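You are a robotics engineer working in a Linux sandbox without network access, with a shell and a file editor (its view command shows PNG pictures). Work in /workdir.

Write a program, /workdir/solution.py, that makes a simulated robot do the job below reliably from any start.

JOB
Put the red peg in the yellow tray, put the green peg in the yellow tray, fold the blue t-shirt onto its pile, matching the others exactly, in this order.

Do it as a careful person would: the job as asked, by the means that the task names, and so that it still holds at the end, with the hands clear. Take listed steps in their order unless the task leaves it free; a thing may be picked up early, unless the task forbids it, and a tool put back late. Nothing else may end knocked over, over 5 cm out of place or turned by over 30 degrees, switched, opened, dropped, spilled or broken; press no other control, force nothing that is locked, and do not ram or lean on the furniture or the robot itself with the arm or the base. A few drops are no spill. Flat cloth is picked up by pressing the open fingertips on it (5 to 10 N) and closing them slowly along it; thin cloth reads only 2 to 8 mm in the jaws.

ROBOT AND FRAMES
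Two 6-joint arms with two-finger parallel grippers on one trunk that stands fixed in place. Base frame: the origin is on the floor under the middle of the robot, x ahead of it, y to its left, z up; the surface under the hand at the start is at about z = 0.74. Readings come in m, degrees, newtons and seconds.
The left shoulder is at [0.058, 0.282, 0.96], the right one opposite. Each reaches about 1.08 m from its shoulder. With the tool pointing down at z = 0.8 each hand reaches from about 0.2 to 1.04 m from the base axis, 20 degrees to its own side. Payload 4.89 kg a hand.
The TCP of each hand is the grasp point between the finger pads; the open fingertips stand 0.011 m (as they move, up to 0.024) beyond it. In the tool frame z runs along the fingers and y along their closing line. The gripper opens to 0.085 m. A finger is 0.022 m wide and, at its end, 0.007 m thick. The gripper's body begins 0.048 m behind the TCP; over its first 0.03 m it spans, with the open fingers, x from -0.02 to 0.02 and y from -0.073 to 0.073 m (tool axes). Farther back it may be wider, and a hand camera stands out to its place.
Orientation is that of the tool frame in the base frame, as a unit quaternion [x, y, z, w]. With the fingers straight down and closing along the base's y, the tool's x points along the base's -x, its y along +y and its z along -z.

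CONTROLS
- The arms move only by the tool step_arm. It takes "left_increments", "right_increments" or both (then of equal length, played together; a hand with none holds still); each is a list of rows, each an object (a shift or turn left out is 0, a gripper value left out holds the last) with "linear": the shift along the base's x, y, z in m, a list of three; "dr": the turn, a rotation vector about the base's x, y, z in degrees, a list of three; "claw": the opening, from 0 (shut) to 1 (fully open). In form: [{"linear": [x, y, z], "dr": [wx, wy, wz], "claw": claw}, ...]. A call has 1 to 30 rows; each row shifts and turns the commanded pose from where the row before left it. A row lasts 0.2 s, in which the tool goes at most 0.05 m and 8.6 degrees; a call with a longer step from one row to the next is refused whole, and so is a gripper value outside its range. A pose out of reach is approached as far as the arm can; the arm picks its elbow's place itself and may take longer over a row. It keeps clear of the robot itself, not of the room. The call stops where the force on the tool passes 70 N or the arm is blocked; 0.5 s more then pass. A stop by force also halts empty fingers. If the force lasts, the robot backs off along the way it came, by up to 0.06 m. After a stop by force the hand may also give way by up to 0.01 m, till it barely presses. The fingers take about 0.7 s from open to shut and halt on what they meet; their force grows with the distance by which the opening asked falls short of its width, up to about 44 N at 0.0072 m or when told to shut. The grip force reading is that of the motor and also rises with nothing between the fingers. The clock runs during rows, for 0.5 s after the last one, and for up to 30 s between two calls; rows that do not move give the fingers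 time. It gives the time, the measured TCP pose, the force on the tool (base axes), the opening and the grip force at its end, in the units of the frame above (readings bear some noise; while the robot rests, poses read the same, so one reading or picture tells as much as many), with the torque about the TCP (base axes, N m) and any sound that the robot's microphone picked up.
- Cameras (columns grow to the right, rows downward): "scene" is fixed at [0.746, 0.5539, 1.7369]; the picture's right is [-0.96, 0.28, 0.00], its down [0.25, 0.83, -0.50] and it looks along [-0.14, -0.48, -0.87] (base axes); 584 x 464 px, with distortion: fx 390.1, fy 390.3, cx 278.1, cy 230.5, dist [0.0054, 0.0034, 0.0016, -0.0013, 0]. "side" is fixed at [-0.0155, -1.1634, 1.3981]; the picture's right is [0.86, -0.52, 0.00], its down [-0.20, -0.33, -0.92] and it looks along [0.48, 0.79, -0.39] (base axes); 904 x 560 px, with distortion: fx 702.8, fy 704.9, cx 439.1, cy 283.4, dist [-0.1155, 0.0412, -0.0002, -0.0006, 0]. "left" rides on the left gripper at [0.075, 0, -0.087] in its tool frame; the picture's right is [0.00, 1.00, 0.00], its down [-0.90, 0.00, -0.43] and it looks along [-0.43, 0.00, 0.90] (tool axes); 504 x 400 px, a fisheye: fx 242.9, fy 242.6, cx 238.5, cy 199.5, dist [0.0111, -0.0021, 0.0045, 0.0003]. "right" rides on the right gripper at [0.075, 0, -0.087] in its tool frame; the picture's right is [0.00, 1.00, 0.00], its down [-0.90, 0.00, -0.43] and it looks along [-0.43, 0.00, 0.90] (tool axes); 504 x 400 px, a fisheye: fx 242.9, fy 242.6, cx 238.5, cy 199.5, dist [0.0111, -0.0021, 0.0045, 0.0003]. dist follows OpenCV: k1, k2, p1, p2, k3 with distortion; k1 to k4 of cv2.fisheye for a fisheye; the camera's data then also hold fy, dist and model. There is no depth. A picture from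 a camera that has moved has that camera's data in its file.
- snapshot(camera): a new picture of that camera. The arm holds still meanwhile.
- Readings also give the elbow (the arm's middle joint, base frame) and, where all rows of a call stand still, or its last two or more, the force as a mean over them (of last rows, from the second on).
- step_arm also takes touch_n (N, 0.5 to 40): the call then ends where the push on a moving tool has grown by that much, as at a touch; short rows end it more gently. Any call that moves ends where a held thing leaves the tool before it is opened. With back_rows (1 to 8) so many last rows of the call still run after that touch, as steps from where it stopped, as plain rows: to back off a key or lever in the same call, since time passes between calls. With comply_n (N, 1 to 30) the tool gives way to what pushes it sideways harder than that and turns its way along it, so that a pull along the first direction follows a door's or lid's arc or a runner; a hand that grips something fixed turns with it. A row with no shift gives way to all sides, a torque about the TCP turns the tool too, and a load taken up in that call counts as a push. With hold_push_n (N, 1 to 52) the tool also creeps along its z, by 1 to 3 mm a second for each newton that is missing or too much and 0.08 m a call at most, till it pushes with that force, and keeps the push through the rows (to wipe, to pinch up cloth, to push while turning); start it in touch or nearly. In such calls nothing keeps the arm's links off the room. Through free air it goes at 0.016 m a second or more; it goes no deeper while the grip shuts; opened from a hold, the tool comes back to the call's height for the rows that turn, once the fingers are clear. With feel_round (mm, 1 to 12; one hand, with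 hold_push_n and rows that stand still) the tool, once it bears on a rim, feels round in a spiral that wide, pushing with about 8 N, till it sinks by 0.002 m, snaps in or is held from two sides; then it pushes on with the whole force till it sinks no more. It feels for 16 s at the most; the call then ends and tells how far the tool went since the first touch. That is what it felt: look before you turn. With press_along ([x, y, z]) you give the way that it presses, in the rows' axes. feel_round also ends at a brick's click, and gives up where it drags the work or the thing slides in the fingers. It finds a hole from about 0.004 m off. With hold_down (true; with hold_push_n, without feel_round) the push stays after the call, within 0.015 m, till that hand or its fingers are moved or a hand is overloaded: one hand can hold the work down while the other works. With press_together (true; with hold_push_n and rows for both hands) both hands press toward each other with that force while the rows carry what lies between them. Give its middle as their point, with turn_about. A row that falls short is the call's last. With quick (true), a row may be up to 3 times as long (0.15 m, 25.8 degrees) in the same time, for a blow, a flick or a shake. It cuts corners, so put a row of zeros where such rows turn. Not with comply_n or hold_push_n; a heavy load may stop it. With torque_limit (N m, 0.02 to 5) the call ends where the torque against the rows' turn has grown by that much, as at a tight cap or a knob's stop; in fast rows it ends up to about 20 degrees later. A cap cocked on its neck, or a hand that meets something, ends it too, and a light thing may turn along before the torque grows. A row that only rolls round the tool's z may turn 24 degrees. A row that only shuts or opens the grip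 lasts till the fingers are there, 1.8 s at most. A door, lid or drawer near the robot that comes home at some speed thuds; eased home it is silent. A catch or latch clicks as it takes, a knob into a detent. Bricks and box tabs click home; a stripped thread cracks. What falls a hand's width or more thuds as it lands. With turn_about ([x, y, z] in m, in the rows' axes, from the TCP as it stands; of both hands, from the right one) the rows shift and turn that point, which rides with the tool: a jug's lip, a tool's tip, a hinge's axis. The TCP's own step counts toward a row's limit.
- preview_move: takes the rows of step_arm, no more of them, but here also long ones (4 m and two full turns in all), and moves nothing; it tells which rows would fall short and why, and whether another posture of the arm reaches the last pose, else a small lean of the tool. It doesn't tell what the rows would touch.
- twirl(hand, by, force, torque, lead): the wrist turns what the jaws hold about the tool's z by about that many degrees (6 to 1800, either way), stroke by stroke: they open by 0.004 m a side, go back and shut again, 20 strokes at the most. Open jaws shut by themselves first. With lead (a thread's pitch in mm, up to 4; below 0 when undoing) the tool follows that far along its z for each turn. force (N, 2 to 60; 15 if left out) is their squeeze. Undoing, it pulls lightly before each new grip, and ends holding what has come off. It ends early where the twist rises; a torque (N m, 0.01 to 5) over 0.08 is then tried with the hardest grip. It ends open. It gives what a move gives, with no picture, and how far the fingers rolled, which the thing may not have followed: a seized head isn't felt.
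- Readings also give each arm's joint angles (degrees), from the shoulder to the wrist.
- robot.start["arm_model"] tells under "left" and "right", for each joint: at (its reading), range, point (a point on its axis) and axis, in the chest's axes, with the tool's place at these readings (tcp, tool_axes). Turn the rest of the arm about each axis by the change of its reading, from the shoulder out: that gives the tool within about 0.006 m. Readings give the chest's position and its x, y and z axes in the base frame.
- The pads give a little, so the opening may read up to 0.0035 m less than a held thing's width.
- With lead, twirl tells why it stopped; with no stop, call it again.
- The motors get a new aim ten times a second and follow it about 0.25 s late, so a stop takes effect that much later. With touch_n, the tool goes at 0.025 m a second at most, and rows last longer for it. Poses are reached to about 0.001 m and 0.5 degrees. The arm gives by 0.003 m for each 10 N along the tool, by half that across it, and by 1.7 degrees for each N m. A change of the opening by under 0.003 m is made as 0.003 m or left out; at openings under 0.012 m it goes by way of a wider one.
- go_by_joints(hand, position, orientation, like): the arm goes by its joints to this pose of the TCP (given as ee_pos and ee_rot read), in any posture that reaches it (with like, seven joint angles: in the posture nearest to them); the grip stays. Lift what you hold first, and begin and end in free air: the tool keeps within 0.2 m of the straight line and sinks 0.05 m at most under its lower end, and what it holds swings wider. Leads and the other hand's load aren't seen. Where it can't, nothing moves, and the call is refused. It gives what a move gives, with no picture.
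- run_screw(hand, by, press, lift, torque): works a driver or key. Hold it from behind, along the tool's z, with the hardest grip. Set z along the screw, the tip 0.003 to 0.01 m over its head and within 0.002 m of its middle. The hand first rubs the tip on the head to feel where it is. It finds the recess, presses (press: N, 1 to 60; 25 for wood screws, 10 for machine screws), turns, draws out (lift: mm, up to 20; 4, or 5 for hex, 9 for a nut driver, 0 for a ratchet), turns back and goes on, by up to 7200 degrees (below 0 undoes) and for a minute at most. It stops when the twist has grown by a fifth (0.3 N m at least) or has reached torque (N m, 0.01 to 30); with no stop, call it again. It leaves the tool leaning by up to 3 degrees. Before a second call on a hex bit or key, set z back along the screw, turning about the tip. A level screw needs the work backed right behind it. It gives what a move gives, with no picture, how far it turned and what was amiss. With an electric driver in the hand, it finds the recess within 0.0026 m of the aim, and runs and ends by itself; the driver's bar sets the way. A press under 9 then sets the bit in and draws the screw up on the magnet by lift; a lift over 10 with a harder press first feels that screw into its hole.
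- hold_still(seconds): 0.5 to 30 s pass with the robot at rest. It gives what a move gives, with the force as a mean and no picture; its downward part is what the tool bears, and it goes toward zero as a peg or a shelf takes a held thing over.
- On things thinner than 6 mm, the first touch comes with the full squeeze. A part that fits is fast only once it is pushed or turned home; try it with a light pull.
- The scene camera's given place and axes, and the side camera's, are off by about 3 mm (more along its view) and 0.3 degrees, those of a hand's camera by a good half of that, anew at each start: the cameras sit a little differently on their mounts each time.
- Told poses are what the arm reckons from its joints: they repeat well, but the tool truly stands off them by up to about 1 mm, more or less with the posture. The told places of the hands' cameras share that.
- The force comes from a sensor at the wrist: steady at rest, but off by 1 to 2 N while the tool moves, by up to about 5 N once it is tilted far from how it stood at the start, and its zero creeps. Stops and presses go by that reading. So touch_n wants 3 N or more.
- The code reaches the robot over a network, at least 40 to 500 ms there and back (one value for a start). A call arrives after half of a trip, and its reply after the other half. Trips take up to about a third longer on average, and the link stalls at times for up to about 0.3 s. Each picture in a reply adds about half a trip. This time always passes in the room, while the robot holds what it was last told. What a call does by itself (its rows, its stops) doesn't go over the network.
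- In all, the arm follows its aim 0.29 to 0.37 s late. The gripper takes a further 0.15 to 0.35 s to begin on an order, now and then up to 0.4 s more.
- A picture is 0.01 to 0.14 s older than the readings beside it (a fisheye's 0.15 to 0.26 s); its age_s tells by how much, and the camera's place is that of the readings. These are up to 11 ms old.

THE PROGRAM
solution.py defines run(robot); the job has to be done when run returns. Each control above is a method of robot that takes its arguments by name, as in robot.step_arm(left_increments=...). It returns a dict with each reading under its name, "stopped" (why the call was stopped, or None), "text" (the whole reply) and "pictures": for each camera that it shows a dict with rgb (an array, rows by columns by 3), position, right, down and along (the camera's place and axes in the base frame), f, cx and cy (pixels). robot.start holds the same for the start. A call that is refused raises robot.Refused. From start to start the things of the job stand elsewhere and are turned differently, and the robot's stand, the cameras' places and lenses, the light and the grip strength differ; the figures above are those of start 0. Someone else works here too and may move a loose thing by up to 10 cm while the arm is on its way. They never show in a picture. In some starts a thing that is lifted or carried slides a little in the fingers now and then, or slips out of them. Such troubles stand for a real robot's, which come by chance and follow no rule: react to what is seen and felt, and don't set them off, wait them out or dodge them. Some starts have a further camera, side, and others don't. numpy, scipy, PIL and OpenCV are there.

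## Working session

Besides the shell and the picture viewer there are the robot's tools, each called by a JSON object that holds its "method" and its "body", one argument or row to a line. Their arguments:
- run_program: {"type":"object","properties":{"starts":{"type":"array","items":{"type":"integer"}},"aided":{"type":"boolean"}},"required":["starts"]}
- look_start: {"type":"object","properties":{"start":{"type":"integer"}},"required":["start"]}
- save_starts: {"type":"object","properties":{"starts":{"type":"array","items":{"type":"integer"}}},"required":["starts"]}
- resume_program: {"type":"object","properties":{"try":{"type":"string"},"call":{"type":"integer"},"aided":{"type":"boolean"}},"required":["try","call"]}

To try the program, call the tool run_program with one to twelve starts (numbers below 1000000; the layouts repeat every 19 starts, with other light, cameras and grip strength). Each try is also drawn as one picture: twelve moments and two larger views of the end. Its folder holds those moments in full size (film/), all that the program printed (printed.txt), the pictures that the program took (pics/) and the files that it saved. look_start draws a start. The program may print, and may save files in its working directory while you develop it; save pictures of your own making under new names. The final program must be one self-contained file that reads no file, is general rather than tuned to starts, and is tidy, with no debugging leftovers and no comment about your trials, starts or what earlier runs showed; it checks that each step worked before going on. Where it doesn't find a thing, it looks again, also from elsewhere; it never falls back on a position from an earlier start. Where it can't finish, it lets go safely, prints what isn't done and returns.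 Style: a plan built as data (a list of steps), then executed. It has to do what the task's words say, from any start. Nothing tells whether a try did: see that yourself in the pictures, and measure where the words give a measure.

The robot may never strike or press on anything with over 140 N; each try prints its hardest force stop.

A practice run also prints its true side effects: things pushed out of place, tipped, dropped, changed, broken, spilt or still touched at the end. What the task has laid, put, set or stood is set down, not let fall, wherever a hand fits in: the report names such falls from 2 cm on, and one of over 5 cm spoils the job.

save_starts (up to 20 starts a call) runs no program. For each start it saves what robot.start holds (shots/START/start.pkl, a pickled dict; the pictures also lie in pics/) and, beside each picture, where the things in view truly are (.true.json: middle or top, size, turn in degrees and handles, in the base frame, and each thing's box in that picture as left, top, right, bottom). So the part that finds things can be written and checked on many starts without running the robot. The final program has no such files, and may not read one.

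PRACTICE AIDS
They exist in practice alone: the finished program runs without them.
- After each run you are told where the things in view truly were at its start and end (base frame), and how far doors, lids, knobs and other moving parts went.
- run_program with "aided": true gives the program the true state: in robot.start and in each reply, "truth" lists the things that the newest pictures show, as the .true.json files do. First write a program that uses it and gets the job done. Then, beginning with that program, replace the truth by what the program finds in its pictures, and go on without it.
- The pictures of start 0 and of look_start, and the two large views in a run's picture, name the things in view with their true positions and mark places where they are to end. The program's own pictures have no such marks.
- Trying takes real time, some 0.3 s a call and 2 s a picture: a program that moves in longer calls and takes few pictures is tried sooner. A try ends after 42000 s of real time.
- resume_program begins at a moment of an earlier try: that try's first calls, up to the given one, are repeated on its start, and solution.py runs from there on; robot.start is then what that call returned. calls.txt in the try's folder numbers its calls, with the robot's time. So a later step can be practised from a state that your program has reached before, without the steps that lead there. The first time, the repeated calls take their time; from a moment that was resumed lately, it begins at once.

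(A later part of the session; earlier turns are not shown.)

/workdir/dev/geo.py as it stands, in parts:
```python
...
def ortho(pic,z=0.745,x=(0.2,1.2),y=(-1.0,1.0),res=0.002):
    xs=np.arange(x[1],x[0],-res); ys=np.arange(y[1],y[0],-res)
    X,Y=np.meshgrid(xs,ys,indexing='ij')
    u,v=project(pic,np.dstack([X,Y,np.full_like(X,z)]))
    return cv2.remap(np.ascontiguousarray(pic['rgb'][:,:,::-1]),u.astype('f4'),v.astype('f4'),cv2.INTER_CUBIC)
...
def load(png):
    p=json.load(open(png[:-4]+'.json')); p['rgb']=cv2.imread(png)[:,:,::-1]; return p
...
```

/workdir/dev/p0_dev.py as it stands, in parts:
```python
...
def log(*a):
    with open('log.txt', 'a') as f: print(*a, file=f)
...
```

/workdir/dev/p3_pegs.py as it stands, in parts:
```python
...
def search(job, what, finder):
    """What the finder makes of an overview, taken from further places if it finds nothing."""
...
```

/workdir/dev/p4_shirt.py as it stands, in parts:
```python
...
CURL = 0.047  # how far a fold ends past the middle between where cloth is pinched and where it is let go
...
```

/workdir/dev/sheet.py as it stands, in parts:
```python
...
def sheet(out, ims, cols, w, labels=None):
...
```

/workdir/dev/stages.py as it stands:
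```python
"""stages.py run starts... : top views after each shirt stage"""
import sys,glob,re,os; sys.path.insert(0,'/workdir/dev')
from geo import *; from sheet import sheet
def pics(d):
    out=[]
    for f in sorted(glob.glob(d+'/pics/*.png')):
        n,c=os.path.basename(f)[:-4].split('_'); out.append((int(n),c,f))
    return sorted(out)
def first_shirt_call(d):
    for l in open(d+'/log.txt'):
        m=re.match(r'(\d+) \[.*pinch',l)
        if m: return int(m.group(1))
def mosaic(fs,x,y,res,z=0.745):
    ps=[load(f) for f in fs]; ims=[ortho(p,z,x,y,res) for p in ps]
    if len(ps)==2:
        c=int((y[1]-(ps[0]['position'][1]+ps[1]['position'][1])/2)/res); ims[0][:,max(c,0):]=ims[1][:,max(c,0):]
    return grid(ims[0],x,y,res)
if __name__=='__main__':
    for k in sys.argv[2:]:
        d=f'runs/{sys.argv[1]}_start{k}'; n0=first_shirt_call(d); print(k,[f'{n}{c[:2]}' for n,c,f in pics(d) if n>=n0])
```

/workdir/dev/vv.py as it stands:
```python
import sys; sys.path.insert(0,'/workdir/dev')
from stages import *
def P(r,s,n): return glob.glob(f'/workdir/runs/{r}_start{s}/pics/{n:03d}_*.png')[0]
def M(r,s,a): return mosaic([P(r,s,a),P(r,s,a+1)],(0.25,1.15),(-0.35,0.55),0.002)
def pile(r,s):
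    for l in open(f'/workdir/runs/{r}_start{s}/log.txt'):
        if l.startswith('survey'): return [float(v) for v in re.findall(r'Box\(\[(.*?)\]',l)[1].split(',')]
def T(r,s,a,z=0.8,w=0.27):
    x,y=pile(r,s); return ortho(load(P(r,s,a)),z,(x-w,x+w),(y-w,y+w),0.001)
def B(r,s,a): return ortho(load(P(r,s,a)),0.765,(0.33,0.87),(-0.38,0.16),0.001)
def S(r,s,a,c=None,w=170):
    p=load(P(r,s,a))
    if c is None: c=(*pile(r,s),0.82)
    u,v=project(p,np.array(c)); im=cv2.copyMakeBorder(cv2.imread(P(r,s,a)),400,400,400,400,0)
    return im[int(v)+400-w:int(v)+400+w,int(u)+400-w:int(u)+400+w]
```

View /tmp/a.png

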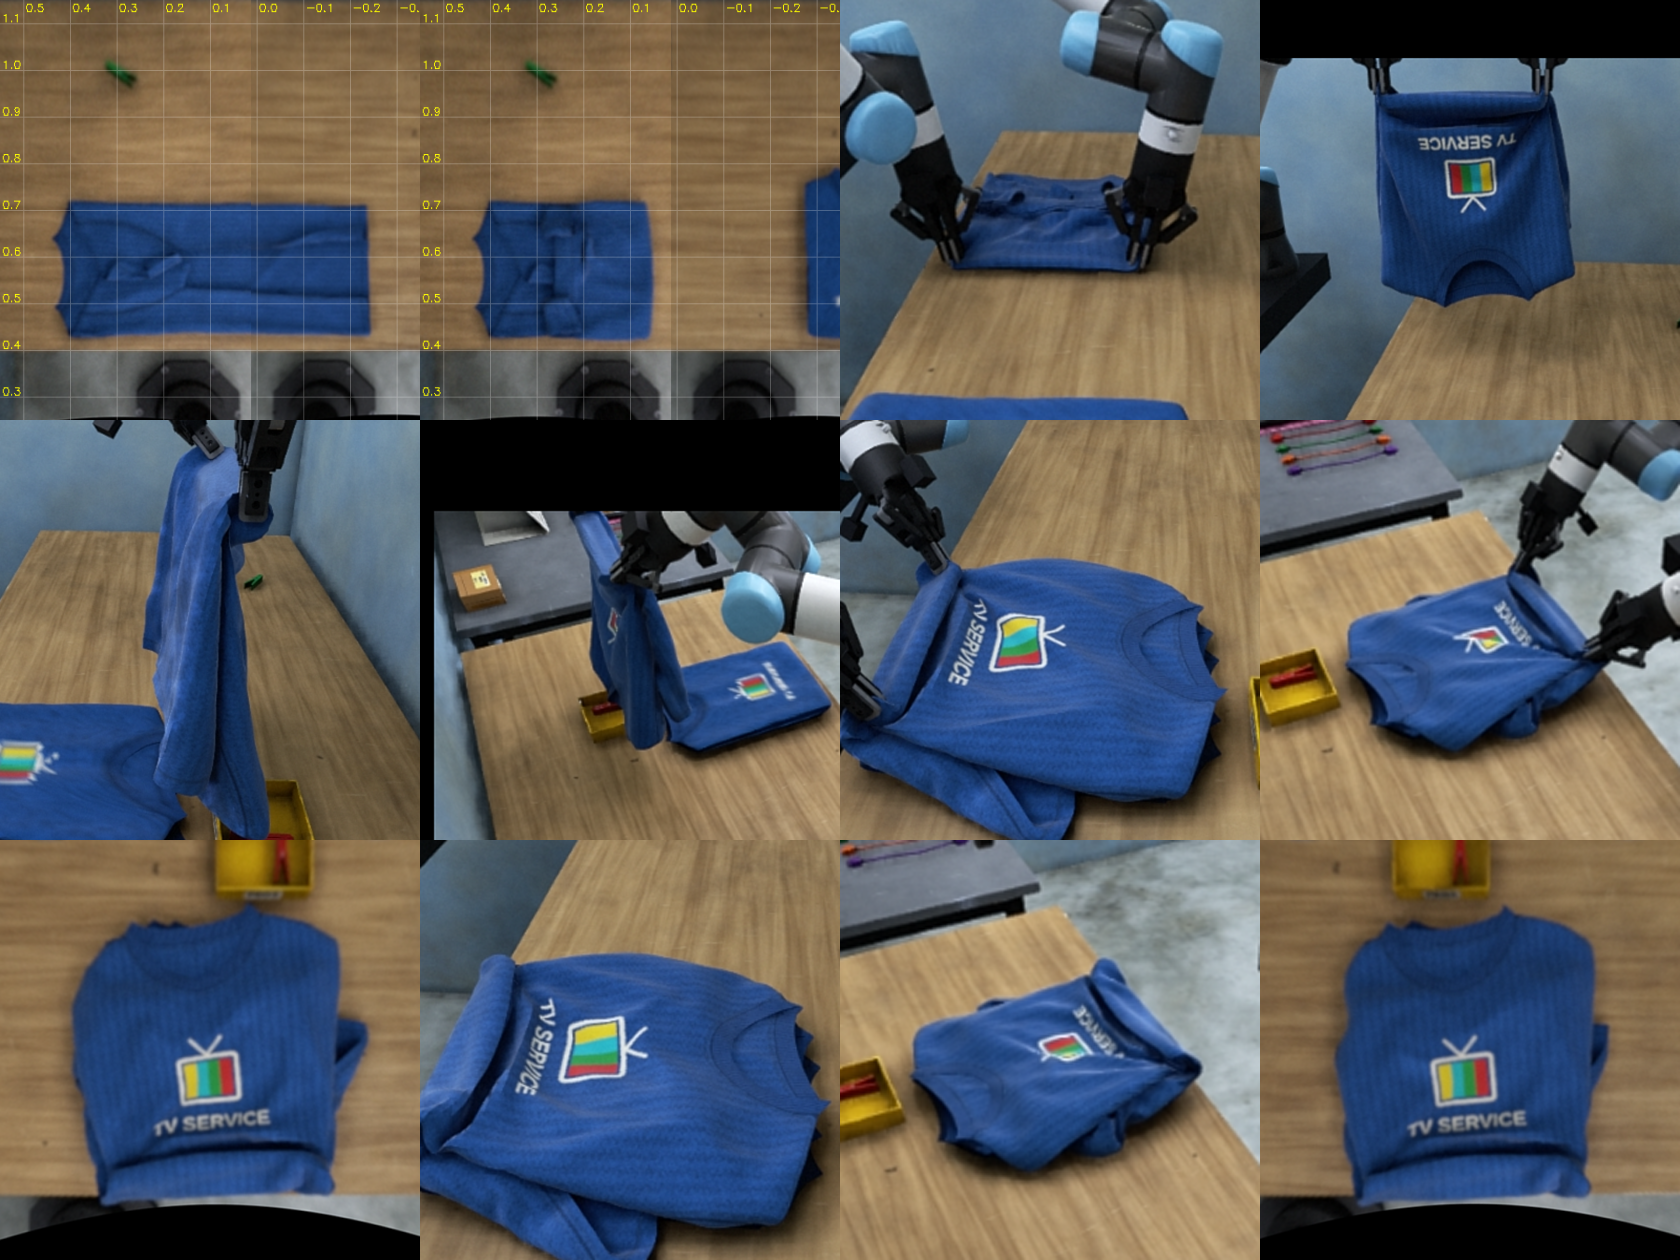

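```bash
cd /workdir
grep -v '^     T ' runs/015_start10/log.txt | sed -n '/STAGE spread/,/STAGE fold_in_half/p' | grep -v 'snap\|overview' | sed 's/stop=None//; s/wall=[0-9]*//; s/ rows=[0-9]*//' | cut -c1-200; ls runs/015_start10/pics | grep png | tr '\n' ' '; echo; grep -v '^     T ' runs/015_start4/log.txt | sed -n '1,/STAGE spread/p' | grep -E '^   |survey' | cut -c1-200
```

```text
STAGE spread_shirt
   heap [ 0.703 -0.049] -0.4 0.54
   pinch {'left': ([0.636, 0.167], 0, 0), 'right': ([0.667, -0.192], 0, 0)}
56 [pinch<spread_shirt] t=93.4   | l [0.636, 0.166, 0.803] Fz 0.1 w 0.0396 ff 0.2 | r [0.668, -0.191, 0.802] Fz 0.7 w 0.0407 ff 0.1
57 [pinch<spread_shirt] t=100.1   | l [0.636, 0.166, 0.766] Fz 9.2 w 0.0032 ff 29.1 | r [0.668, -0.19, 0.767] Fz 7.4 w 0.0048 ff 5.5
58 [carry<spread_shirt] t=107.3   | l [0.869, 0.251, 0.991] Fz -0.8 w 0.0032 ff 28.2 | r [0.913, -0.056, 1.023] Fz 0.8 w 0.0043 ff 4.8
59 [release<spread_shirt] t=109.3   | l [0.87, 0.25, 0.99] Fz -0.3 w 0.0032 ff 28.7 | r [0.883, -0.066, 1.09] Fz 1.0 w 0.0405 ff 0.0
60 [spread_shirt] t=111.9   | l [0.87, 0.251, 0.991] Fz -0.8 w 0.0032 ff 28.2 | r [0.546, 0.056, 1.081] Fz 0.3 w 0.0853 ff 0.2
   pinch {'right': ([0.46, 0.24], 6, 0)}
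63 [pinch<spread_shirt] t=115.7   | l [0.87, 0.251, 0.991] Fz -0.4 w 0.0032 ff 28.8 | r [0.461, 0.241, 0.804] Fz -0.4 w 0.0405 ff 0.0
64 [pinch<spread_shirt] t=122.3   | l [0.87, 0.251, 0.991] Fz -0.6 w 0.0032 ff 28.8 | r [0.462, 0.242, 0.768] Fz 9.5 w 0.0076 ff 10.5
65 [carry<hang_and_lay<spread_shirt] t=127.6   | l [0.953, 0.336, 1.325] Fz -0.9 w 0.0032 ff 28.6 | r [0.954, -0.208, 1.325] Fz 1.2 w 0.0052 ff 4.1
67 [carry<hang_and_lay<spread_shirt] t=133.1   | l [0.369, 0.335, 0.771] Fz 1.0 w 0.0032 ff 29.4 | r [0.372, -0.205, 0.773] Fz 0.5 w 0.0052 ff 3.0
68 [release<hang_and_lay<spread_shirt] t=135.2   | l [0.368, 0.336, 0.84] Fz -0.5 w 0.0351 ff 0.1 | r [0.371, -0.206, 0.841] Fz -1.3 w 0.0351 ff 0.5
STAGE fold_first_side
   flat [0.558 0.379] 92.8 0.92 side 88.2 [-0.656 -0.208] 0.293
   pinch {'left': ([0.712, 0.348], 90, 0), 'right': ([0.716, -0.242], 90, 0)}
73 [pinch<fold_first_side] t=142.6   | l [0.712, 0.349, 0.803] Fz 0.4 w 0.04 ff 0.1 | r [0.718, -0.24, 0.805] Fz 0.2 w 0.0407 ff 0.1
74 [pinch<fold_first_side] t=149.3   | l [0.712, 0.349, 0.766] Fz 9.1 w 0.0043 ff 6.0 | r [0.717, -0.241, 0.767] Fz 6.4 w 0.0032 ff 4.0
75 [carry<hang_and_lay<fold_first_side] t=153.1   | l [0.968, 0.374, 1.28] Fz -0.9 w 0.0041 ff 5.6 | r [0.97, -0.213, 1.28] Fz 1.0 w 0.0028 ff 2.7
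77 [carry<hang_and_lay<fold_first_side] t=158.1   | l [0.426, 0.373, 0.775] Fz 0.5 w 0.0041 ff 4.9 | r [0.428, -0.209, 0.776] Fz 0.5 w 0.0028 ff 3.3
78 [release<hang_and_lay<fold_first_side] t=160.1   | l [0.42, 0.373, 0.844] Fz -0.7 w 0.0351 ff 0.0 | r [0.422, -0.21, 0.846] Fz -0.7 w 0.0349 ff 0.1
STAGE fold_second_side
   one side [0.557 0.417] 92.7 0.91 fold 89.5 [ 0.006 -0.113] sleeve [-0.252 -0.156] corner [-0.529 -0.14 ] 0.258
   pinch {'left': ([0.878, 0.156], 90, 0), 'right': ([0.859, -0.121], 90, 0)}
83 [pinch<fold_second_side] t=167.4   | l [0.878, 0.158, 0.803] Fz 0.2 w 0.04 ff 0.0 | r [0.862, -0.12, 0.805] Fz 0.7 w 0.04 ff 0.0
84 [pinch<fold_second_side] t=174.1   | l [0.878, 0.158, 0.765] Fz 5.2 w 0.0 ff 21.0 | r [0.862, -0.121, 0.767] Fz 5.6 w 0.0028 ff 4.4
85 [carry<fold_over<fold_second_side] t=177.5   | l [0.588, 0.16, 0.782] Fz -0.1 w 0.0 ff 21.2 | r [0.604, -0.118, 0.784] Fz 0.7 w 0.0028 ff 4.1
87 [release<fold_over<fold_second_side] t=179.7   | l [0.579, 0.16, 0.851] Fz -0.9 w 0.0349 ff 0.0 | r [0.595, -0.118, 0.852] Fz -0.6 w 0.0349 ff 0.1
STAGE fold_in_half
000_left.png 000_right.png 000_scene.png 000_side.png 002_left.png 003_right.png 005_left.png 006_right.png 009_left.png 021_left.png 022_right.png 025_right.png 033_right.png 041_left.png 042_right.png 044_left.png 045_right.png 048_right.png 056_right.png 064_left.png 065_right.png 067_left.png 068_right.png 069_side.png 078_right.png 079_side.png 085_side.png 090_left.png 091_right.png 092_side.png 098_side.png 103_left.png 104_right.png 105_side.png 110_side.png 113_left.png 114_right.png 115_side.png 121_side.png 125_left.png 126_right.png 127_side.png 131_side.png 133_side.png 135_scene.png 136_side.png 138_scene.png 139_side.png 142_right.png 143_scene.png 144_side.png 
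1 [overview<search<survey] t=2.3 rows=8 wall=5 stop=None | l [0.57, 0.249, 1.331] Fz 0.7 w 0.0852 ff 0.0 | r [0.569, -0.331, 1.331] Fz -0.2 w 0.0852 ff 0.0
survey [ 0.4    1.147  0.687 -0.895] Box([0.8775, -0.49], -90.0, [0.13, 0.12]) Box([0.6046, -0.5267], -0.6, [0.3496, 0.276])
   peg red Box([0.7214, 0.4328], -83.9, [0.0715, 0.0268]) -> Box([0.7191, 0.4341], -85.7, [0.077, 0.0234])
   spot [0.88499977 0.075     ] 30.96376365446476
   peg red Box([0.885, 0.0704], 30.6, [0.0734, 0.025]) -> Box([0.8819, 0.0765], 32.6, [0.08, 0.0235])
   tray Box([0.8779, -0.4911], -88.4, [0.1307, 0.1188]) -> [(Box([0.8809, -0.4891], -90.0, [0.132, 0.11]), np.float64(1.0))]
   SHORT 0.003 
   peg green Box([0.912, 0.2974], 56.2, [0.0659, 0.0215]) -> Box([0.9102, 0.3021], 59.8, [0.0765, 0.0225])
   peg green Box([0.9982, 0.2946], 58.9, [0.0652, 0.0223]) -> Box([0.9994, 0.2981], 61.6, [0.0768, 0.0228])
   peg green Box([0.9976, 0.2942], 59.9, [0.0664, 0.0234]) -> Box([0.9992, 0.2975], 61.7, [0.0777, 0.0228])
   peg green Box([0.9996, 0.294], 59.7, [0.0673, 0.023]) -> Box([0.9985, 0.2974], 61.6, [0.0764, 0.0223])
   peg green Box([1.0005, 0.2943], 60.7, [0.0658, 0.0229]) -> Box([0.9992, 0.2981], 61.3, [0.0767, 0.0224])
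   peg green Box([0.9977, 0.2941], 58.6, [0.0665, 0.0219]) -> Box([0.9994, 0.2982], 61.7, [0.0781, 0.0232])
   peg green Box([0.9995, 0.2946], 58.9, [0.0665, 0.0228]) -> Box([0.9984, 0.2967], 62.0, [0.0768, 0.0225])
   peg green Box([0.9991, 0.294], 59.4, [0.066, 0.0227]) -> Box([0.9991, 0.2979], 61.5, [0.0773, 0.0227])
   peg green Box([0.9954, 0.2942], 60.1, [0.066, 0.022]) -> Box([0.9994, 0.2982], 61.5, [0.0772, 0.0228])
```

```bash
cd /workdir/dev && cat > v1.py <<'EOF'
from vv import *
r='015'; s=10
ims=[ortho(load(P(r,s,78)),.745,(0.25,1.15),(-0.35,0.55),0.002), S(r,s,79,(.6,.1,.85),220), S(r,s,85,(.9,.05,1.0),260), M(r,s,90), S(r,s,98,(.9,.05,1.0),260), M(r,s,103),
 ortho(load(P('013',10,92)),.745,(0.25,1.15),(-0.35,0.55),0.002), S('013',10,93,(.6,.1,.85),220), S('013',10,99,(.9,.05,1.0),260), M('013',10,104), S('013',10,111,(.9,.05,1.0),260), M('013',10,116)]
sheet('/tmp/a.png',ims,6,330)
EOF
rm -f /tmp/a.png; python3 v1.py; cd ..; grep -v '^     T ' runs/015_start4/log.txt | grep -A22 'peg green Box(\[0.912' | grep -v snap | cut -c1-250
```

```text
   peg green Box([0.912, 0.2974], 56.2, [0.0659, 0.0215]) -> Box([0.9102, 0.3021], 59.8, [0.0765, 0.0225])
39 [take_peg<put_peg_in_tray] t=59.6 rows=3 wall=4 stop=None | l [0.91, 0.303, 0.812] Fz 0.2 w 0.046 ff 0.1 | r [0.57, -0.33, 1.33] Fz -0.2 w 0.0852 ff 0.1
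40 [take_peg<put_peg_in_tray] t=62.1 rows=1 wall=6 stop=None | l [0.91, 0.302, 0.768] Fz 0.1 w 0.046 ff 0.0 | r [0.57, -0.33, 1.33] Fz -0.1 w 0.0852 ff 0.0
41 [take_peg<put_peg_in_tray] t=63.8 rows=1 wall=3 stop=None | l [0.91, 0.302, 0.768] Fz 0.1 w 0.0 ff 30.2 | r [0.57, -0.33, 1.33] Fz -0.3 w 0.0852 ff 0.0
42 [let_go<take_peg<put_peg_in_tray] t=65.5 rows=1 wall=4 stop=None | l [0.91, 0.302, 0.768] Fz 0.3 w 0.046 ff 0.0 | r [0.57, -0.33, 1.33] Fz -0.1 w 0.0852 ff 0.0
43 [let_go<take_peg<put_peg_in_tray] t=68.4 rows=10 wall=6 stop=None | l [0.91, 0.302, 0.931] Fz -0.6 w 0.0848 ff 0.0 | r [0.57, -0.33, 1.33] Fz 0.3 w 0.0852 ff 0.1
44 [overview<search<put_peg_in_tray] t=71.3 rows=11 wall=6 stop=None | l [0.569, 0.25, 1.331] Fz -0.1 w 0.0848 ff 0.0 | r [0.57, -0.33, 1.33] Fz 0.0 w 0.0852 ff 0.0
47 [aim_at_peg<take_peg<put_peg_in_tray] t=75.2 rows=13 wall=8 stop=None | l [0.998, 0.295, 0.911] Fz 0.2 w 0.0848 ff 0.0 | r [0.57, -0.33, 1.33] Fz 0.1 w 0.0852 ff 0.1
   peg green Box([0.9982, 0.2946], 58.9, [0.0652, 0.0223]) -> Box([0.9994, 0.2981], 61.6, [0.0768, 0.0228])
49 [overview<search<put_peg_in_tray] t=78.7 rows=13 wall=7 stop=None | l [0.57, 0.25, 1.33] Fz -0.3 w 0.0848 ff 0.1 | r [0.57, -0.33, 1.33] Fz -0.1 w 0.0852 ff 0.1
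52 [aim_at_peg<take_peg<put_peg_in_tray] t=83.3 rows=13 wall=9 stop=None | l [0.997, 0.295, 0.912] Fz 0.7 w 0.0848 ff 0.0 | r [0.57, -0.33, 1.33] Fz 0.1 w 0.0852 ff 0.0
   peg green Box([0.9976, 0.2942], 59.9, [0.0664, 0.0234]) -> Box([0.9992, 0.2975], 61.7, [0.0777, 0.0228])
54 [overview<search<put_peg_in_tray] t=87.0 rows=13 wall=7 stop=None | l [0.57, 0.25, 1.331] Fz -0.4 w 0.0848 ff 0.0 | r [0.57, -0.33, 1.33] Fz 0.2 w 0.0852 ff 0.0
57 [aim_at_peg<take_peg<put_peg_in_tray] t=90.8 rows=13 wall=7 stop=None | l [0.999, 0.294, 0.911] Fz 0.5 w 0.0848 ff 0.1 | r [0.57, -0.33, 1.33] Fz 0.4 w 0.0852 ff 0.1
```

View /tmp/a.png

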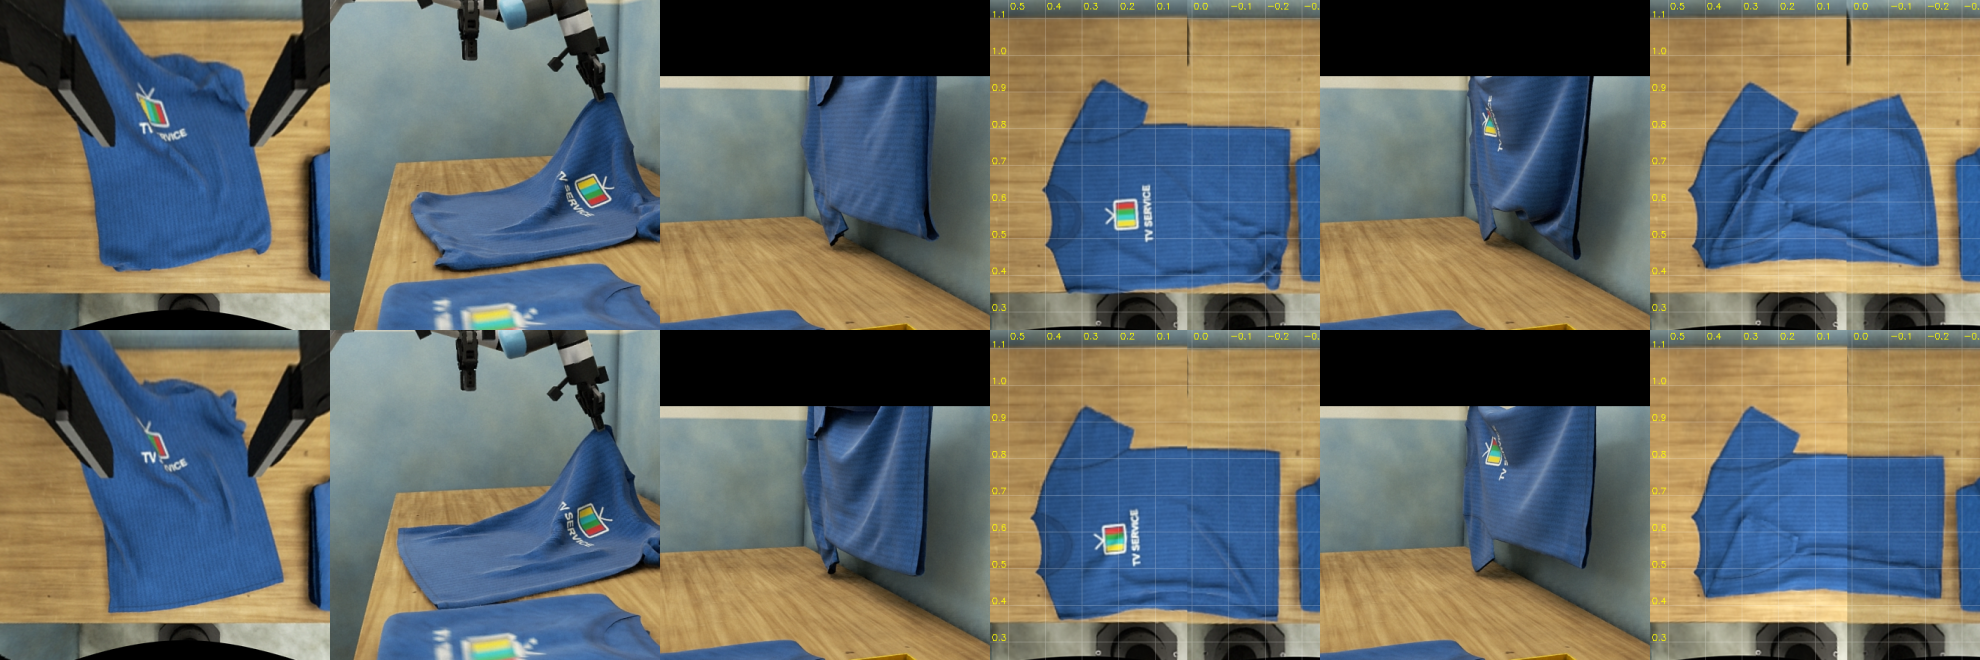

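```bash
cd /workdir && python3 - <<'EOF'
import re,glob
for d in sorted(glob.glob('runs/01[0-5]_start*')):
    try: L=[l for l in open(d+'/log.txt') if re.match(r'\d+ \[',l)]
    except: continue
    out=[];t0=0
    for i,l in enumerate(L):
        t=float(re.search(r't=([\d.]+)',l)[1])
        if '[pinch' in l and 'rows=4 ' in l:
            h=re.findall(r'\| (.) \[(.*?)\] Fz (\S+) w (\S+) ff (\S+)',l); n=re.findall(r'w (\S+) ff (\S+)',L[i+1]) if i+1<len(L) else [('0','0')]*2
            out.append(f"{t-t0:.1f}s "+' '.join(f"{float(a[3])*1000:.1f}>{float(b[0])*1000:.1f}/{float(a[4]):.0f}" for a,b in zip(h,n) if float(a[1].split(',')[2])<.79))
        t0=t
    print(d[5:].replace('_start','/'),' | '.join(out))
EOF
ls runs/004_start0 runs/005_start0 runs/002_start0 | head -40; grep -h "ff\|grip" runs/004_start0/log.txt | cut -c1-200 | head -20
```

```text
010/0 6.7s 3.2>3.2/44 3.6>3.6/15 | 3.5s 4.0>3.6/44 | 6.8s 4.4>4.4/12 3.2>3.2/20 | 6.8s 4.0>4.0/13 3.6>3.6/44 | 6.7s 4.8>2.4/6 3.2>3.2/44 | 4.2s 6.4>4.8/25 8.0>6.4/30
010/1 6.8s 4.0>3.6/8 4.8>4.4/10 | 6.9s 4.0>4.0/15 | 7.0s 2.8>2.4/12 4.0>3.6/10 | 6.9s 4.0>3.6/12 4.0>4.0/17 | 6.9s 1.6>0.0/1 3.6>3.2/46 | 4.3s 3.6>3.6/44 8.4>8.0/39
010/12 6.6s 5.0>4.0/6 5.0>4.3/6 | 2.4s 3.2>2.9/28 | 6.7s 6.1>4.7/6 4.0>3.6/4 | 6.8s 3.6>3.6/8 4.3>4.0/27 | 3.9s 7.9>6.8/17 6.8>6.8/16 | 6.8s 3.6>2.2/10 7.6>7.2/26
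010/3 7.0s 5.9>3.1/5 3.9>3.9/22 | 3.7s 3.5>3.5/22 | 6.9s 5.1>3.5/3 3.9>3.5/8 | 7.0s 4.3>3.1/2 3.1>2.7/22 | 7.0s 5.9>2.3/4 6.6>3.5/6 | 4.3s 9.4>5.9/22 10.9>8.2/22
010/4 2.5s 3.2>3.2/38 2.0>2.0/38 | 3.6s 3.6>3.2/38 | 6.7s 3.6>3.6/13 4.0>3.6/14 | 6.9s 4.0>3.6/8 4.0>4.0/38 | 6.6s 4.8>2.0/4 4.4>3.6/10 | 4.2s 6.4>6.0/27 6.4>4.8/21
010/7 6.5s 4.0>3.6/8 4.0>4.0/8 | 2.3s 3.6>3.2/32 | 6.5s 4.0>3.6/10 3.6>3.2/10 | 6.6s 3.2>3.2/10 3.2>3.2/33 | 6.7s 4.8>2.3/7 3.2>3.2/33 | 4.3s 7.1>6.3/21 4.0>3.6/33
011/0 3.5s 2.8>2.8/44 3.6>3.2/44 | 6.7s 2.8>2.4/12 | 6.7s 3.6>3.6/13 3.6>3.6/16 | 6.7s 4.0>3.6/9 3.2>3.2/44 | 3.4s 6.4>6.0/24 3.6>3.6/44
011/1 6.8s 4.0>3.6/17 3.6>3.2/45 | 4.0s 5.2>4.4/27 | 6.8s 3.6>3.6/13 3.6>3.6/45 | 2.7s 4.0>4.0/44 3.6>3.6/45 | 6.9s 3.2>2.0/6 4.0>3.6/13
011/13 2.8s 4.0>3.5/27 3.5>3.5/26 | 3.5s 7.3>6.0/21 | 7.0s 3.5>2.7/8 4.5>3.5/7 | 7.1s 4.0>3.5/7 4.5>4.0/7 | 3.3s 5.3>4.7/27 4.5>4.5/27
011/14 6.6s 5.5>3.2/4 4.5>4.0/21 | 3.3s 4.0>4.0/21 | 6.7s 4.5>4.0/7 3.5>3.5/21 | 6.5s 7.3>6.7/10 3.5>3.5/20 | 2.4s 3.5>3.5/20 4.5>4.0/21
011/4 6.7s 2.8>2.8/11 4.4>4.0/12 | 6.7s 3.6>3.2/9 | 6.6s 3.6>3.2/15 4.0>3.6/9 | 6.8s 3.6>3.6/7 3.6>3.6/37 | 4.2s 4.4>4.4/38 7.2>6.8/22
011/5 6.7s 6.4>3.5/6 4.0>3.5/22 | 4.1s 4.5>4.0/22 | 2.9s 3.5>3.2/22 3.2>2.9/22 | 3.5s 3.2>2.9/22 3.5>3.5/22 | 2.6s 4.5>4.0/22 4.5>4.0/21
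012/0 2.7s 3.2>3.2/44 3.2>3.2/44 | 6.9s 6.0>4.4/23 | 6.8s 3.6>3.6/12 4.0>3.6/44 | 6.8s 4.0>4.0/15 4.0>3.6/12 | 2.6s 5.6>4.8/44 3.6>3.6/44 | 2.7s 8.0>7.6/44 7.6>6.4/44
012/1 2.8s 3.2>3.2/45 3.2>3.2/45 | 6.9s 4.0>3.6/13 | 6.9s 4.0>3.6/16 3.6>3.6/45 | 6.9s 3.2>3.2/12 4.0>4.0/45 | 2.8s 3.6>3.2/45 3.6>3.6/45
012/13 7.0s 5.3>4.5/6 3.5>3.5/27 | 4.1s 4.5>4.0/27 | 7.0s 4.7>4.0/6 4.7>4.5/5 | 7.0s 4.0>4.0/6 4.0>4.0/10 | 3.4s 4.7>4.5/27 4.0>4.0/26 | 2.9s  | 2.9s 
012/14 6.5s 3.2>3.2/21 6.0>4.0/6 | 2.3s 3.5>3.2/21 | 6.5s 6.0>3.2/5 4.5>2.7/6 | 6.6s 0.0>0.0/16 4.7>4.0/4 | 6.7s 3.5>3.5/21 4.7>2.7/3 | 3.3s 2.5>2.5/21 5.3>4.5/13
012/4 6.6s 2.8>2.8/38 4.8>4.4/9 | 3.5s 3.6>3.6/37 | 6.7s 4.0>3.6/10 4.0>4.0/38 | 4.5s 3.6>3.6/38 3.2>2.8/37 | 3.5s 6.4>6.4/22 6.4>6.0/21
012/5 2.7s 4.0>4.0/22 3.2>3.2/21 | 3.7s 4.8>4.5/22 | 6.7s 3.5>3.5/22 3.5>2.9/7 | 6.8s 4.5>4.0/4 5.6>5.6/16 | 6.8s 7.7>6.7/12 4.0>4.0/22 | 3.2s 6.1>5.6/17
013/10 6.7s 4.8>4.1/5 4.1>4.1/29 | 6.7s 5.2>4.8/7 | 6.9s 4.8>4.1/7 4.1>4.1/7 | 6.7s 4.1>3.6/11 4.3>4.1/6 | 3.4s 5.6>5.2/29 6.9>6.4/16 | 4.6s 8.0>8.0/26 9.9>8.8/27
013/11 7.0s 4.0>3.6/8 4.3>4.0/25 | 3.3s 7.6>6.8/22 | 7.0s 4.3>4.0/8 4.0>3.6/25 | 7.0s 4.3>4.0/8 4.3>4.0/6 | 4.3s 6.8>6.8/18 4.0>3.6/25 | 3.0s 8.8>8.5/24 10.1>9.2/24
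013/14 2.4s 3.5>3.5/21 4.0>4.0/21 | 6.6s 6.0>4.7/9 | 6.5s 5.3>4.5/5 4.5>4.0/13 | 6.7s 4.0>3.5/5 3.2>2.7/21 | 3.0s 6.7>6.5/14 4.5>4.0/20 | 4.0s 9.2>8.0/21 10.7>9.2/20
013/2 3.5s 2.0>2.0/20 6.0>4.8/14 | 6.5s 4.4>0.0/5
013/8 6.8s 4.1>3.7/13 3.1>3.1/41 | 3.7s 3.7>3.1/41 | 6.8s 3.7>3.1/41 4.1>3.7/12 | 2.5s 3.1>3.1/41 3.7>3.7/41 | 6.8s 6.1>6.1/18 4.1>4.1/42 | 3.4s 8.5>8.2/34 7.1>6.5/36 | 2.6s 
013/9 6.9s 6.4>3.1/4 4.5>3.9/21 | 4.2s 3.6>3.6/21 | 7.0s 3.6>3.1/21 4.8>4.5/6 | 4.3s 3.9>3.9/21 3.6>3.6/21 | 2.9s 4.5>3.9/21 3.9>3.6/21 | 4.8s 10.1>8.1/20 8.7>8.4/21
014/14 
015/0 6.7s 4.0>3.6/11 3.2>3.2/44 | 6.8s 4.0>4.0/14 | 6.8s 3.6>3.6/12 3.2>2.8/44 | 2.6s 2.8>2.8/44 3.6>3.6/44 | 2.8s 3.6>3.6/44 3.6>3.6/44
015/1 6.9s 3.6>3.6/12 4.0>4.0/13 | 6.9s 4.8>4.0/13 | 2.7s 3.2>3.2/45 2.8>2.8/44 | 6.8s 3.6>3.6/10 3.6>3.6/45 | 2.7s 3.6>3.6/44 3.6>3.6/45
015/10 6.7s 3.2>3.2/29 4.8>4.3/6 | 6.6s 7.6>5.2/10 | 6.7s 4.3>4.1/6 3.2>2.8/4 | 6.7s 0.0>0.0/21 2.8>2.8/4 | 6.8s 3.6>3.2/28 4.1>4.1/9
015/16 3.8s 3.1>3.1/43 3.1>3.1/43 | 6.7s 2.3>2.3/14 | 6.6s 4.4>3.9/12 4.4>3.9/15 | 6.7s 3.6>3.6/15 3.9>3.6/43 | 2.6s 4.7>4.7/43 3.9>3.9/42
015/17 7.2s 3.9>3.5/7 4.3>3.9/15 | 7.2s 3.5>3.1/13 | 7.2s 3.5>3.5/16 4.3>4.3/15 | 7.2s 3.5>3.5/8 3.5>3.5/16 | 7.3s 4.3>4.3/45 3.9>3.9/17
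015/4 6.7s 3.6>3.6/8 4.0>3.2/38 | 6.6s 4.0>4.0/11 | 6.6s 3.2>3.2/38 4.8>4.4/11 | 6.7s 4.0>4.0/12 3.6>3.6/15 | 4.0s 4.8>4.8/38 3.6>3.6/38 | 4.1s 6.0>5.2/23 4.8>4.4/37
runs/002_start0:
calls.txt
film.png
printed.txt
solution.py

runs/004_start0:
calls.txt
film.png
log.txt
printed.txt
solution.py

runs/005_start0:
calls.txt
film.png
log.txt
printed.txt
solution.py
     l [0.6306, 0.203, 0.8205] F [0.0, -0.5, 0.4] w 0.0396 ff 0.1
     r [0.7312, -0.1422, 0.8203] F [-0.2, 0.7, 0.1] w 0.04 ff 0.1
```

```bash
cd /workdir && ls && ls dev && cat dev/build.sh && cat dev/p0_dev.py && cat dev/p1_base.py
```

```text
dev
pics
runs
shots
solution.py
start0
tmp
build.sh
dry.py
e1.py
e10.py
e2.py
e3.py
e3_full.py
e4.py
e5.py
e6.py
e7.py
e8.py
e9.py
e_pegs.py
geo.py
kin.py
lib0.py
montage0.py
p0_dev.py
p1_base.py
p2_see.py
p2b_shape.py
p3_pegs.py
p4_shirt.py
p4_shirt_010.txt
p4_shirt_011.txt
p4_shirt_012.txt
p4_shirt_013.txt
sheet.py
stages.py
t1.py
v1.py
v2.py
vv.py
cd /workdir/dev; cat p0_dev.py p1_base.py p2_see.py p2b_shape.py p3_pegs.py p4_shirt.py "$@" > ../solution.py
import time, sys
DEV = {'truth': [], 'n': 0}
def log(*a):
    with open('log.txt', 'a') as f: print(*a, file=f)
def log_truth(r):
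    if r.get('truth'): DEV['truth'] = r['truth']
    for th in r.get('truth') or []:
        if th.get('name') == 'blue t-shirt' and DEV.get('T') != th:
            DEV['T'] = th; log('     T', th['own_corners'], th['neck'], th['lies_open'], th['top_z'], th['corners'], {k: v for k, v in th.items() if k not in ('name', 'centre', 'corners', 'top_z', 'own_corners', 'lies_open', 'neck', 'box')} or '')
def log_call(l, wall, n):
    DEV['n'] += 1; f = sys._getframe(2); names = []
    while f and f.f_code.co_name != 'run' and len(names) < 3:
        if f.f_code.co_name not in ('go', 'move'): names.append(f.f_code.co_name)
        f = f.f_back
    DEV['last'] = '<'.join(names)
    log(f"{DEV['n']} [{DEV['last']}] t={l['t']:.1f} rows={n} wall={time.time()-wall:.0f} stop={l['stopped']}", *[f"| {h[0]} {np.round(l[h + '_ee_pos'], 3).tolist()} Fz {l[h + '_ft_force'][2]} w {l[h + '_grip_width']} ff {l[h + '_finger_force']}" for h in ('left', 'right')])
    log_truth(l)
def log_snap(r, c):
    DEV['n'] += 1; log(DEV['n'], 'snap', c); log_truth(r)
def peek(job, *cams):
    for c in cams or ('scene', 'side'):
        if c in job.arms.robot.start['pictures']: job.arms.picture(c)
def note(f):
    try: log(*f())
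    except Exception as e: log('   note failed', repr(e))
"""Put two pegs in a tray, then fold a t-shirt onto its pile.

Lengths are in metres and angles in degrees, all in the base frame. A heading
is an angle about the vertical, counted from the x axis.
"""
from collections import namedtuple

import cv2
import numpy as np
from scipy.ndimage import map_coordinates
from scipy.optimize import minimize
from scipy.spatial.transform import Rotation
from scipy.stats import theilslopes

HANDS = ("left", "right")
TABLE = 0.74
TIPS = 0.024  # how far the nearly shut fingertips stand beyond the TCP
OPENING = 0.085
MOST_LEAN = 76.0
ROW_SHIFT, ROW_TURN, CALL_ROWS = 0.049, 8.5, 30


class Unfinished(Exception):
    """A step could not be completed."""


# ---------------------------------------------------------------- geometry

def way(heading):
    return np.array([np.cos(np.radians(heading)), np.sin(np.radians(heading))])


def heading_of(vector):
    return float(np.degrees(np.arctan2(vector[1], vector[0])))


def wrap(angle, period=360.0):
    return (angle + period / 2) % period - period / 2


def at(point, z):
    return np.array([point[0], point[1], z])


def length(vector):
    return float(np.linalg.norm(vector))


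class Frame:
    """Level axes at a point: the first along a heading, the second to its left."""

    def __init__(self, origin, heading):
        self.origin, self.heading = np.array(origin[:2], float), heading
        self.axes = np.array([way(heading), way(heading + 90)])

    def point(self, along, left=0.0):
        return self.origin + np.array([along, left]) @ self.axes

    def local(self, points):
        return (np.asarray(points) - self.origin) @ self.axes.T


def tool(yaw=0.0, lean=0.0, toward=0.0):
    """Fingers down and closing across the heading yaw, their tips leaned toward a heading."""
    tilt = Rotation.from_rotvec(np.radians(lean) * np.append(way(toward - 90), 0))
    return tilt * Rotation.from_euler("z", yaw, degrees=True) * Rotation.from_quat([0, 1, 0, 0])


def arm_base(hand):
    return np.array([0.06, 0.42 if hand == "left" else -0.42, 0.96])


def reaches(hand, pos, rot, spare=0.022):
    """Whether upper arm and forearm span the way to this tool pose with this much to spare."""
    fingers = rot.apply([0, 0, 1])
    wrist = pos - 0.242 * fingers - arm_base(hand)
    swing = np.degrees(np.arcsin(min(0.134 / length(wrist[:2]), 1)))
    plane = heading_of(wrist) + (swing if hand == "left" else -swing)
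    link = np.cross(fingers, np.append(way(plane + 90), 0))
    forearm_end = wrist - 0.1 * link / length(link)
    return np.hypot(forearm_end[:2] @ way(plane), forearm_end[2]) <= 0.817 - spare


def longest_lean(hand, pos):
    """The lean, and the heading of it, with which the hand reaches farthest toward pos."""
    offset = pos - arm_base(hand)
    return min(70 + heading_of((length(offset[:2]), offset[2])), MOST_LEAN), heading_of(offset)


def leaned(hand, pos, yaw, lean=0.0, toward=0.0, spare=0.022, beyond=0.0):
    """The given tool orientation, leaned outward as far as the arm needs to bring a point this far
    beyond the TCP to pos, or None."""
    most, outward = longest_lean(hand, pos)
    for share in np.linspace(0, 1, 39):
        total = (1 - share) * lean * way(toward) + share * most * way(outward)
        rot = tool(yaw, length(total), heading_of(total))
        if reaches(hand, pos - beyond * rot.apply([0, 0, 1]), rot, spare):
            return rot
    return None


# ---------------------------------------------------------------- motion

Aim = namedtuple("Aim", "pos rot claw", defaults=(None, None, None))


def claw(width):
    return min(width / OPENING, 1.0)


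class Arms:
    """Moves the hands through aims and keeps track of their commanded poses."""

    def __init__(self, robot):
        self.robot = robot
        self.reading = robot.start
        self.pos, self.rot = {}, {}
        self.take_readings()

    def take_readings(self):
        for hand in HANDS:
            self.pos[hand] = np.array(self.reading[hand + "_ee_pos"])
            self.rot[hand] = Rotation.from_quat(self.reading[hand + "_ee_rot"])

    def width(self, hand):
        return self.reading[hand + "_grip_width"]

    def move(self, paths, step=ROW_SHIFT, **options):
        """Take the hands through their lists of aims, in step. True if they arrived."""
        rows = {hand: [] for hand in paths}
        pos, rot = dict(self.pos), dict(self.rot)
        for aims in zip(*paths.values()):
            legs = {}
            for hand, aim in zip(paths, aims):
                shift = np.zeros(3) if aim.pos is None else aim.pos - pos[hand]
                turn = Rotation.identity() if aim.rot is None else aim.rot * rot[hand].inv()
                pos[hand], rot[hand] = pos[hand] + shift, turn * rot[hand]
                legs[hand] = shift, turn.as_rotvec(degrees=True), aim.claw
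            count = max(1, *(int(np.ceil(max(length(shift) / step, length(turn) / ROW_TURN)))
                             for shift, turn, _ in legs.values()))
            for hand, (shift, turn, opening) in legs.items():
                row = {"linear": (shift / count).tolist(), "dr": (turn / count).tolist()}
                rows[hand] += [row if opening is None else {**row, "claw": opening}] * count
        for first in range(0, len(next(iter(rows.values()))), CALL_ROWS):
            wall = time.time()  # dev
            self.reading = self.robot.step_arm(
                **{hand + "_increments": rows[hand][first:first + CALL_ROWS] for hand in paths}, **options)
            log_call(self.reading, wall, len(rows[hand]))  # dev
            if self.reading["stopped"]:
                break
        missed = max(length(pos[hand] - self.reading[hand + "_ee_pos"]) for hand in paths)
        if self.reading["stopped"] or missed > 0.012:
            log("   SHORT", round(missed, 3), self.reading["text"][-200:] if not self.reading["stopped"] else "")  # dev
            self.take_readings()
            return False
        self.pos, self.rot = pos, rot
        return True

    def go(self, hand, *aims, **options):
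        return self.move({hand: aims}, **options)

    def picture(self, camera):
        reply = self.robot.snapshot(camera=camera)
        log_snap(reply, camera)  # dev
        return reply["pictures"][camera]
```

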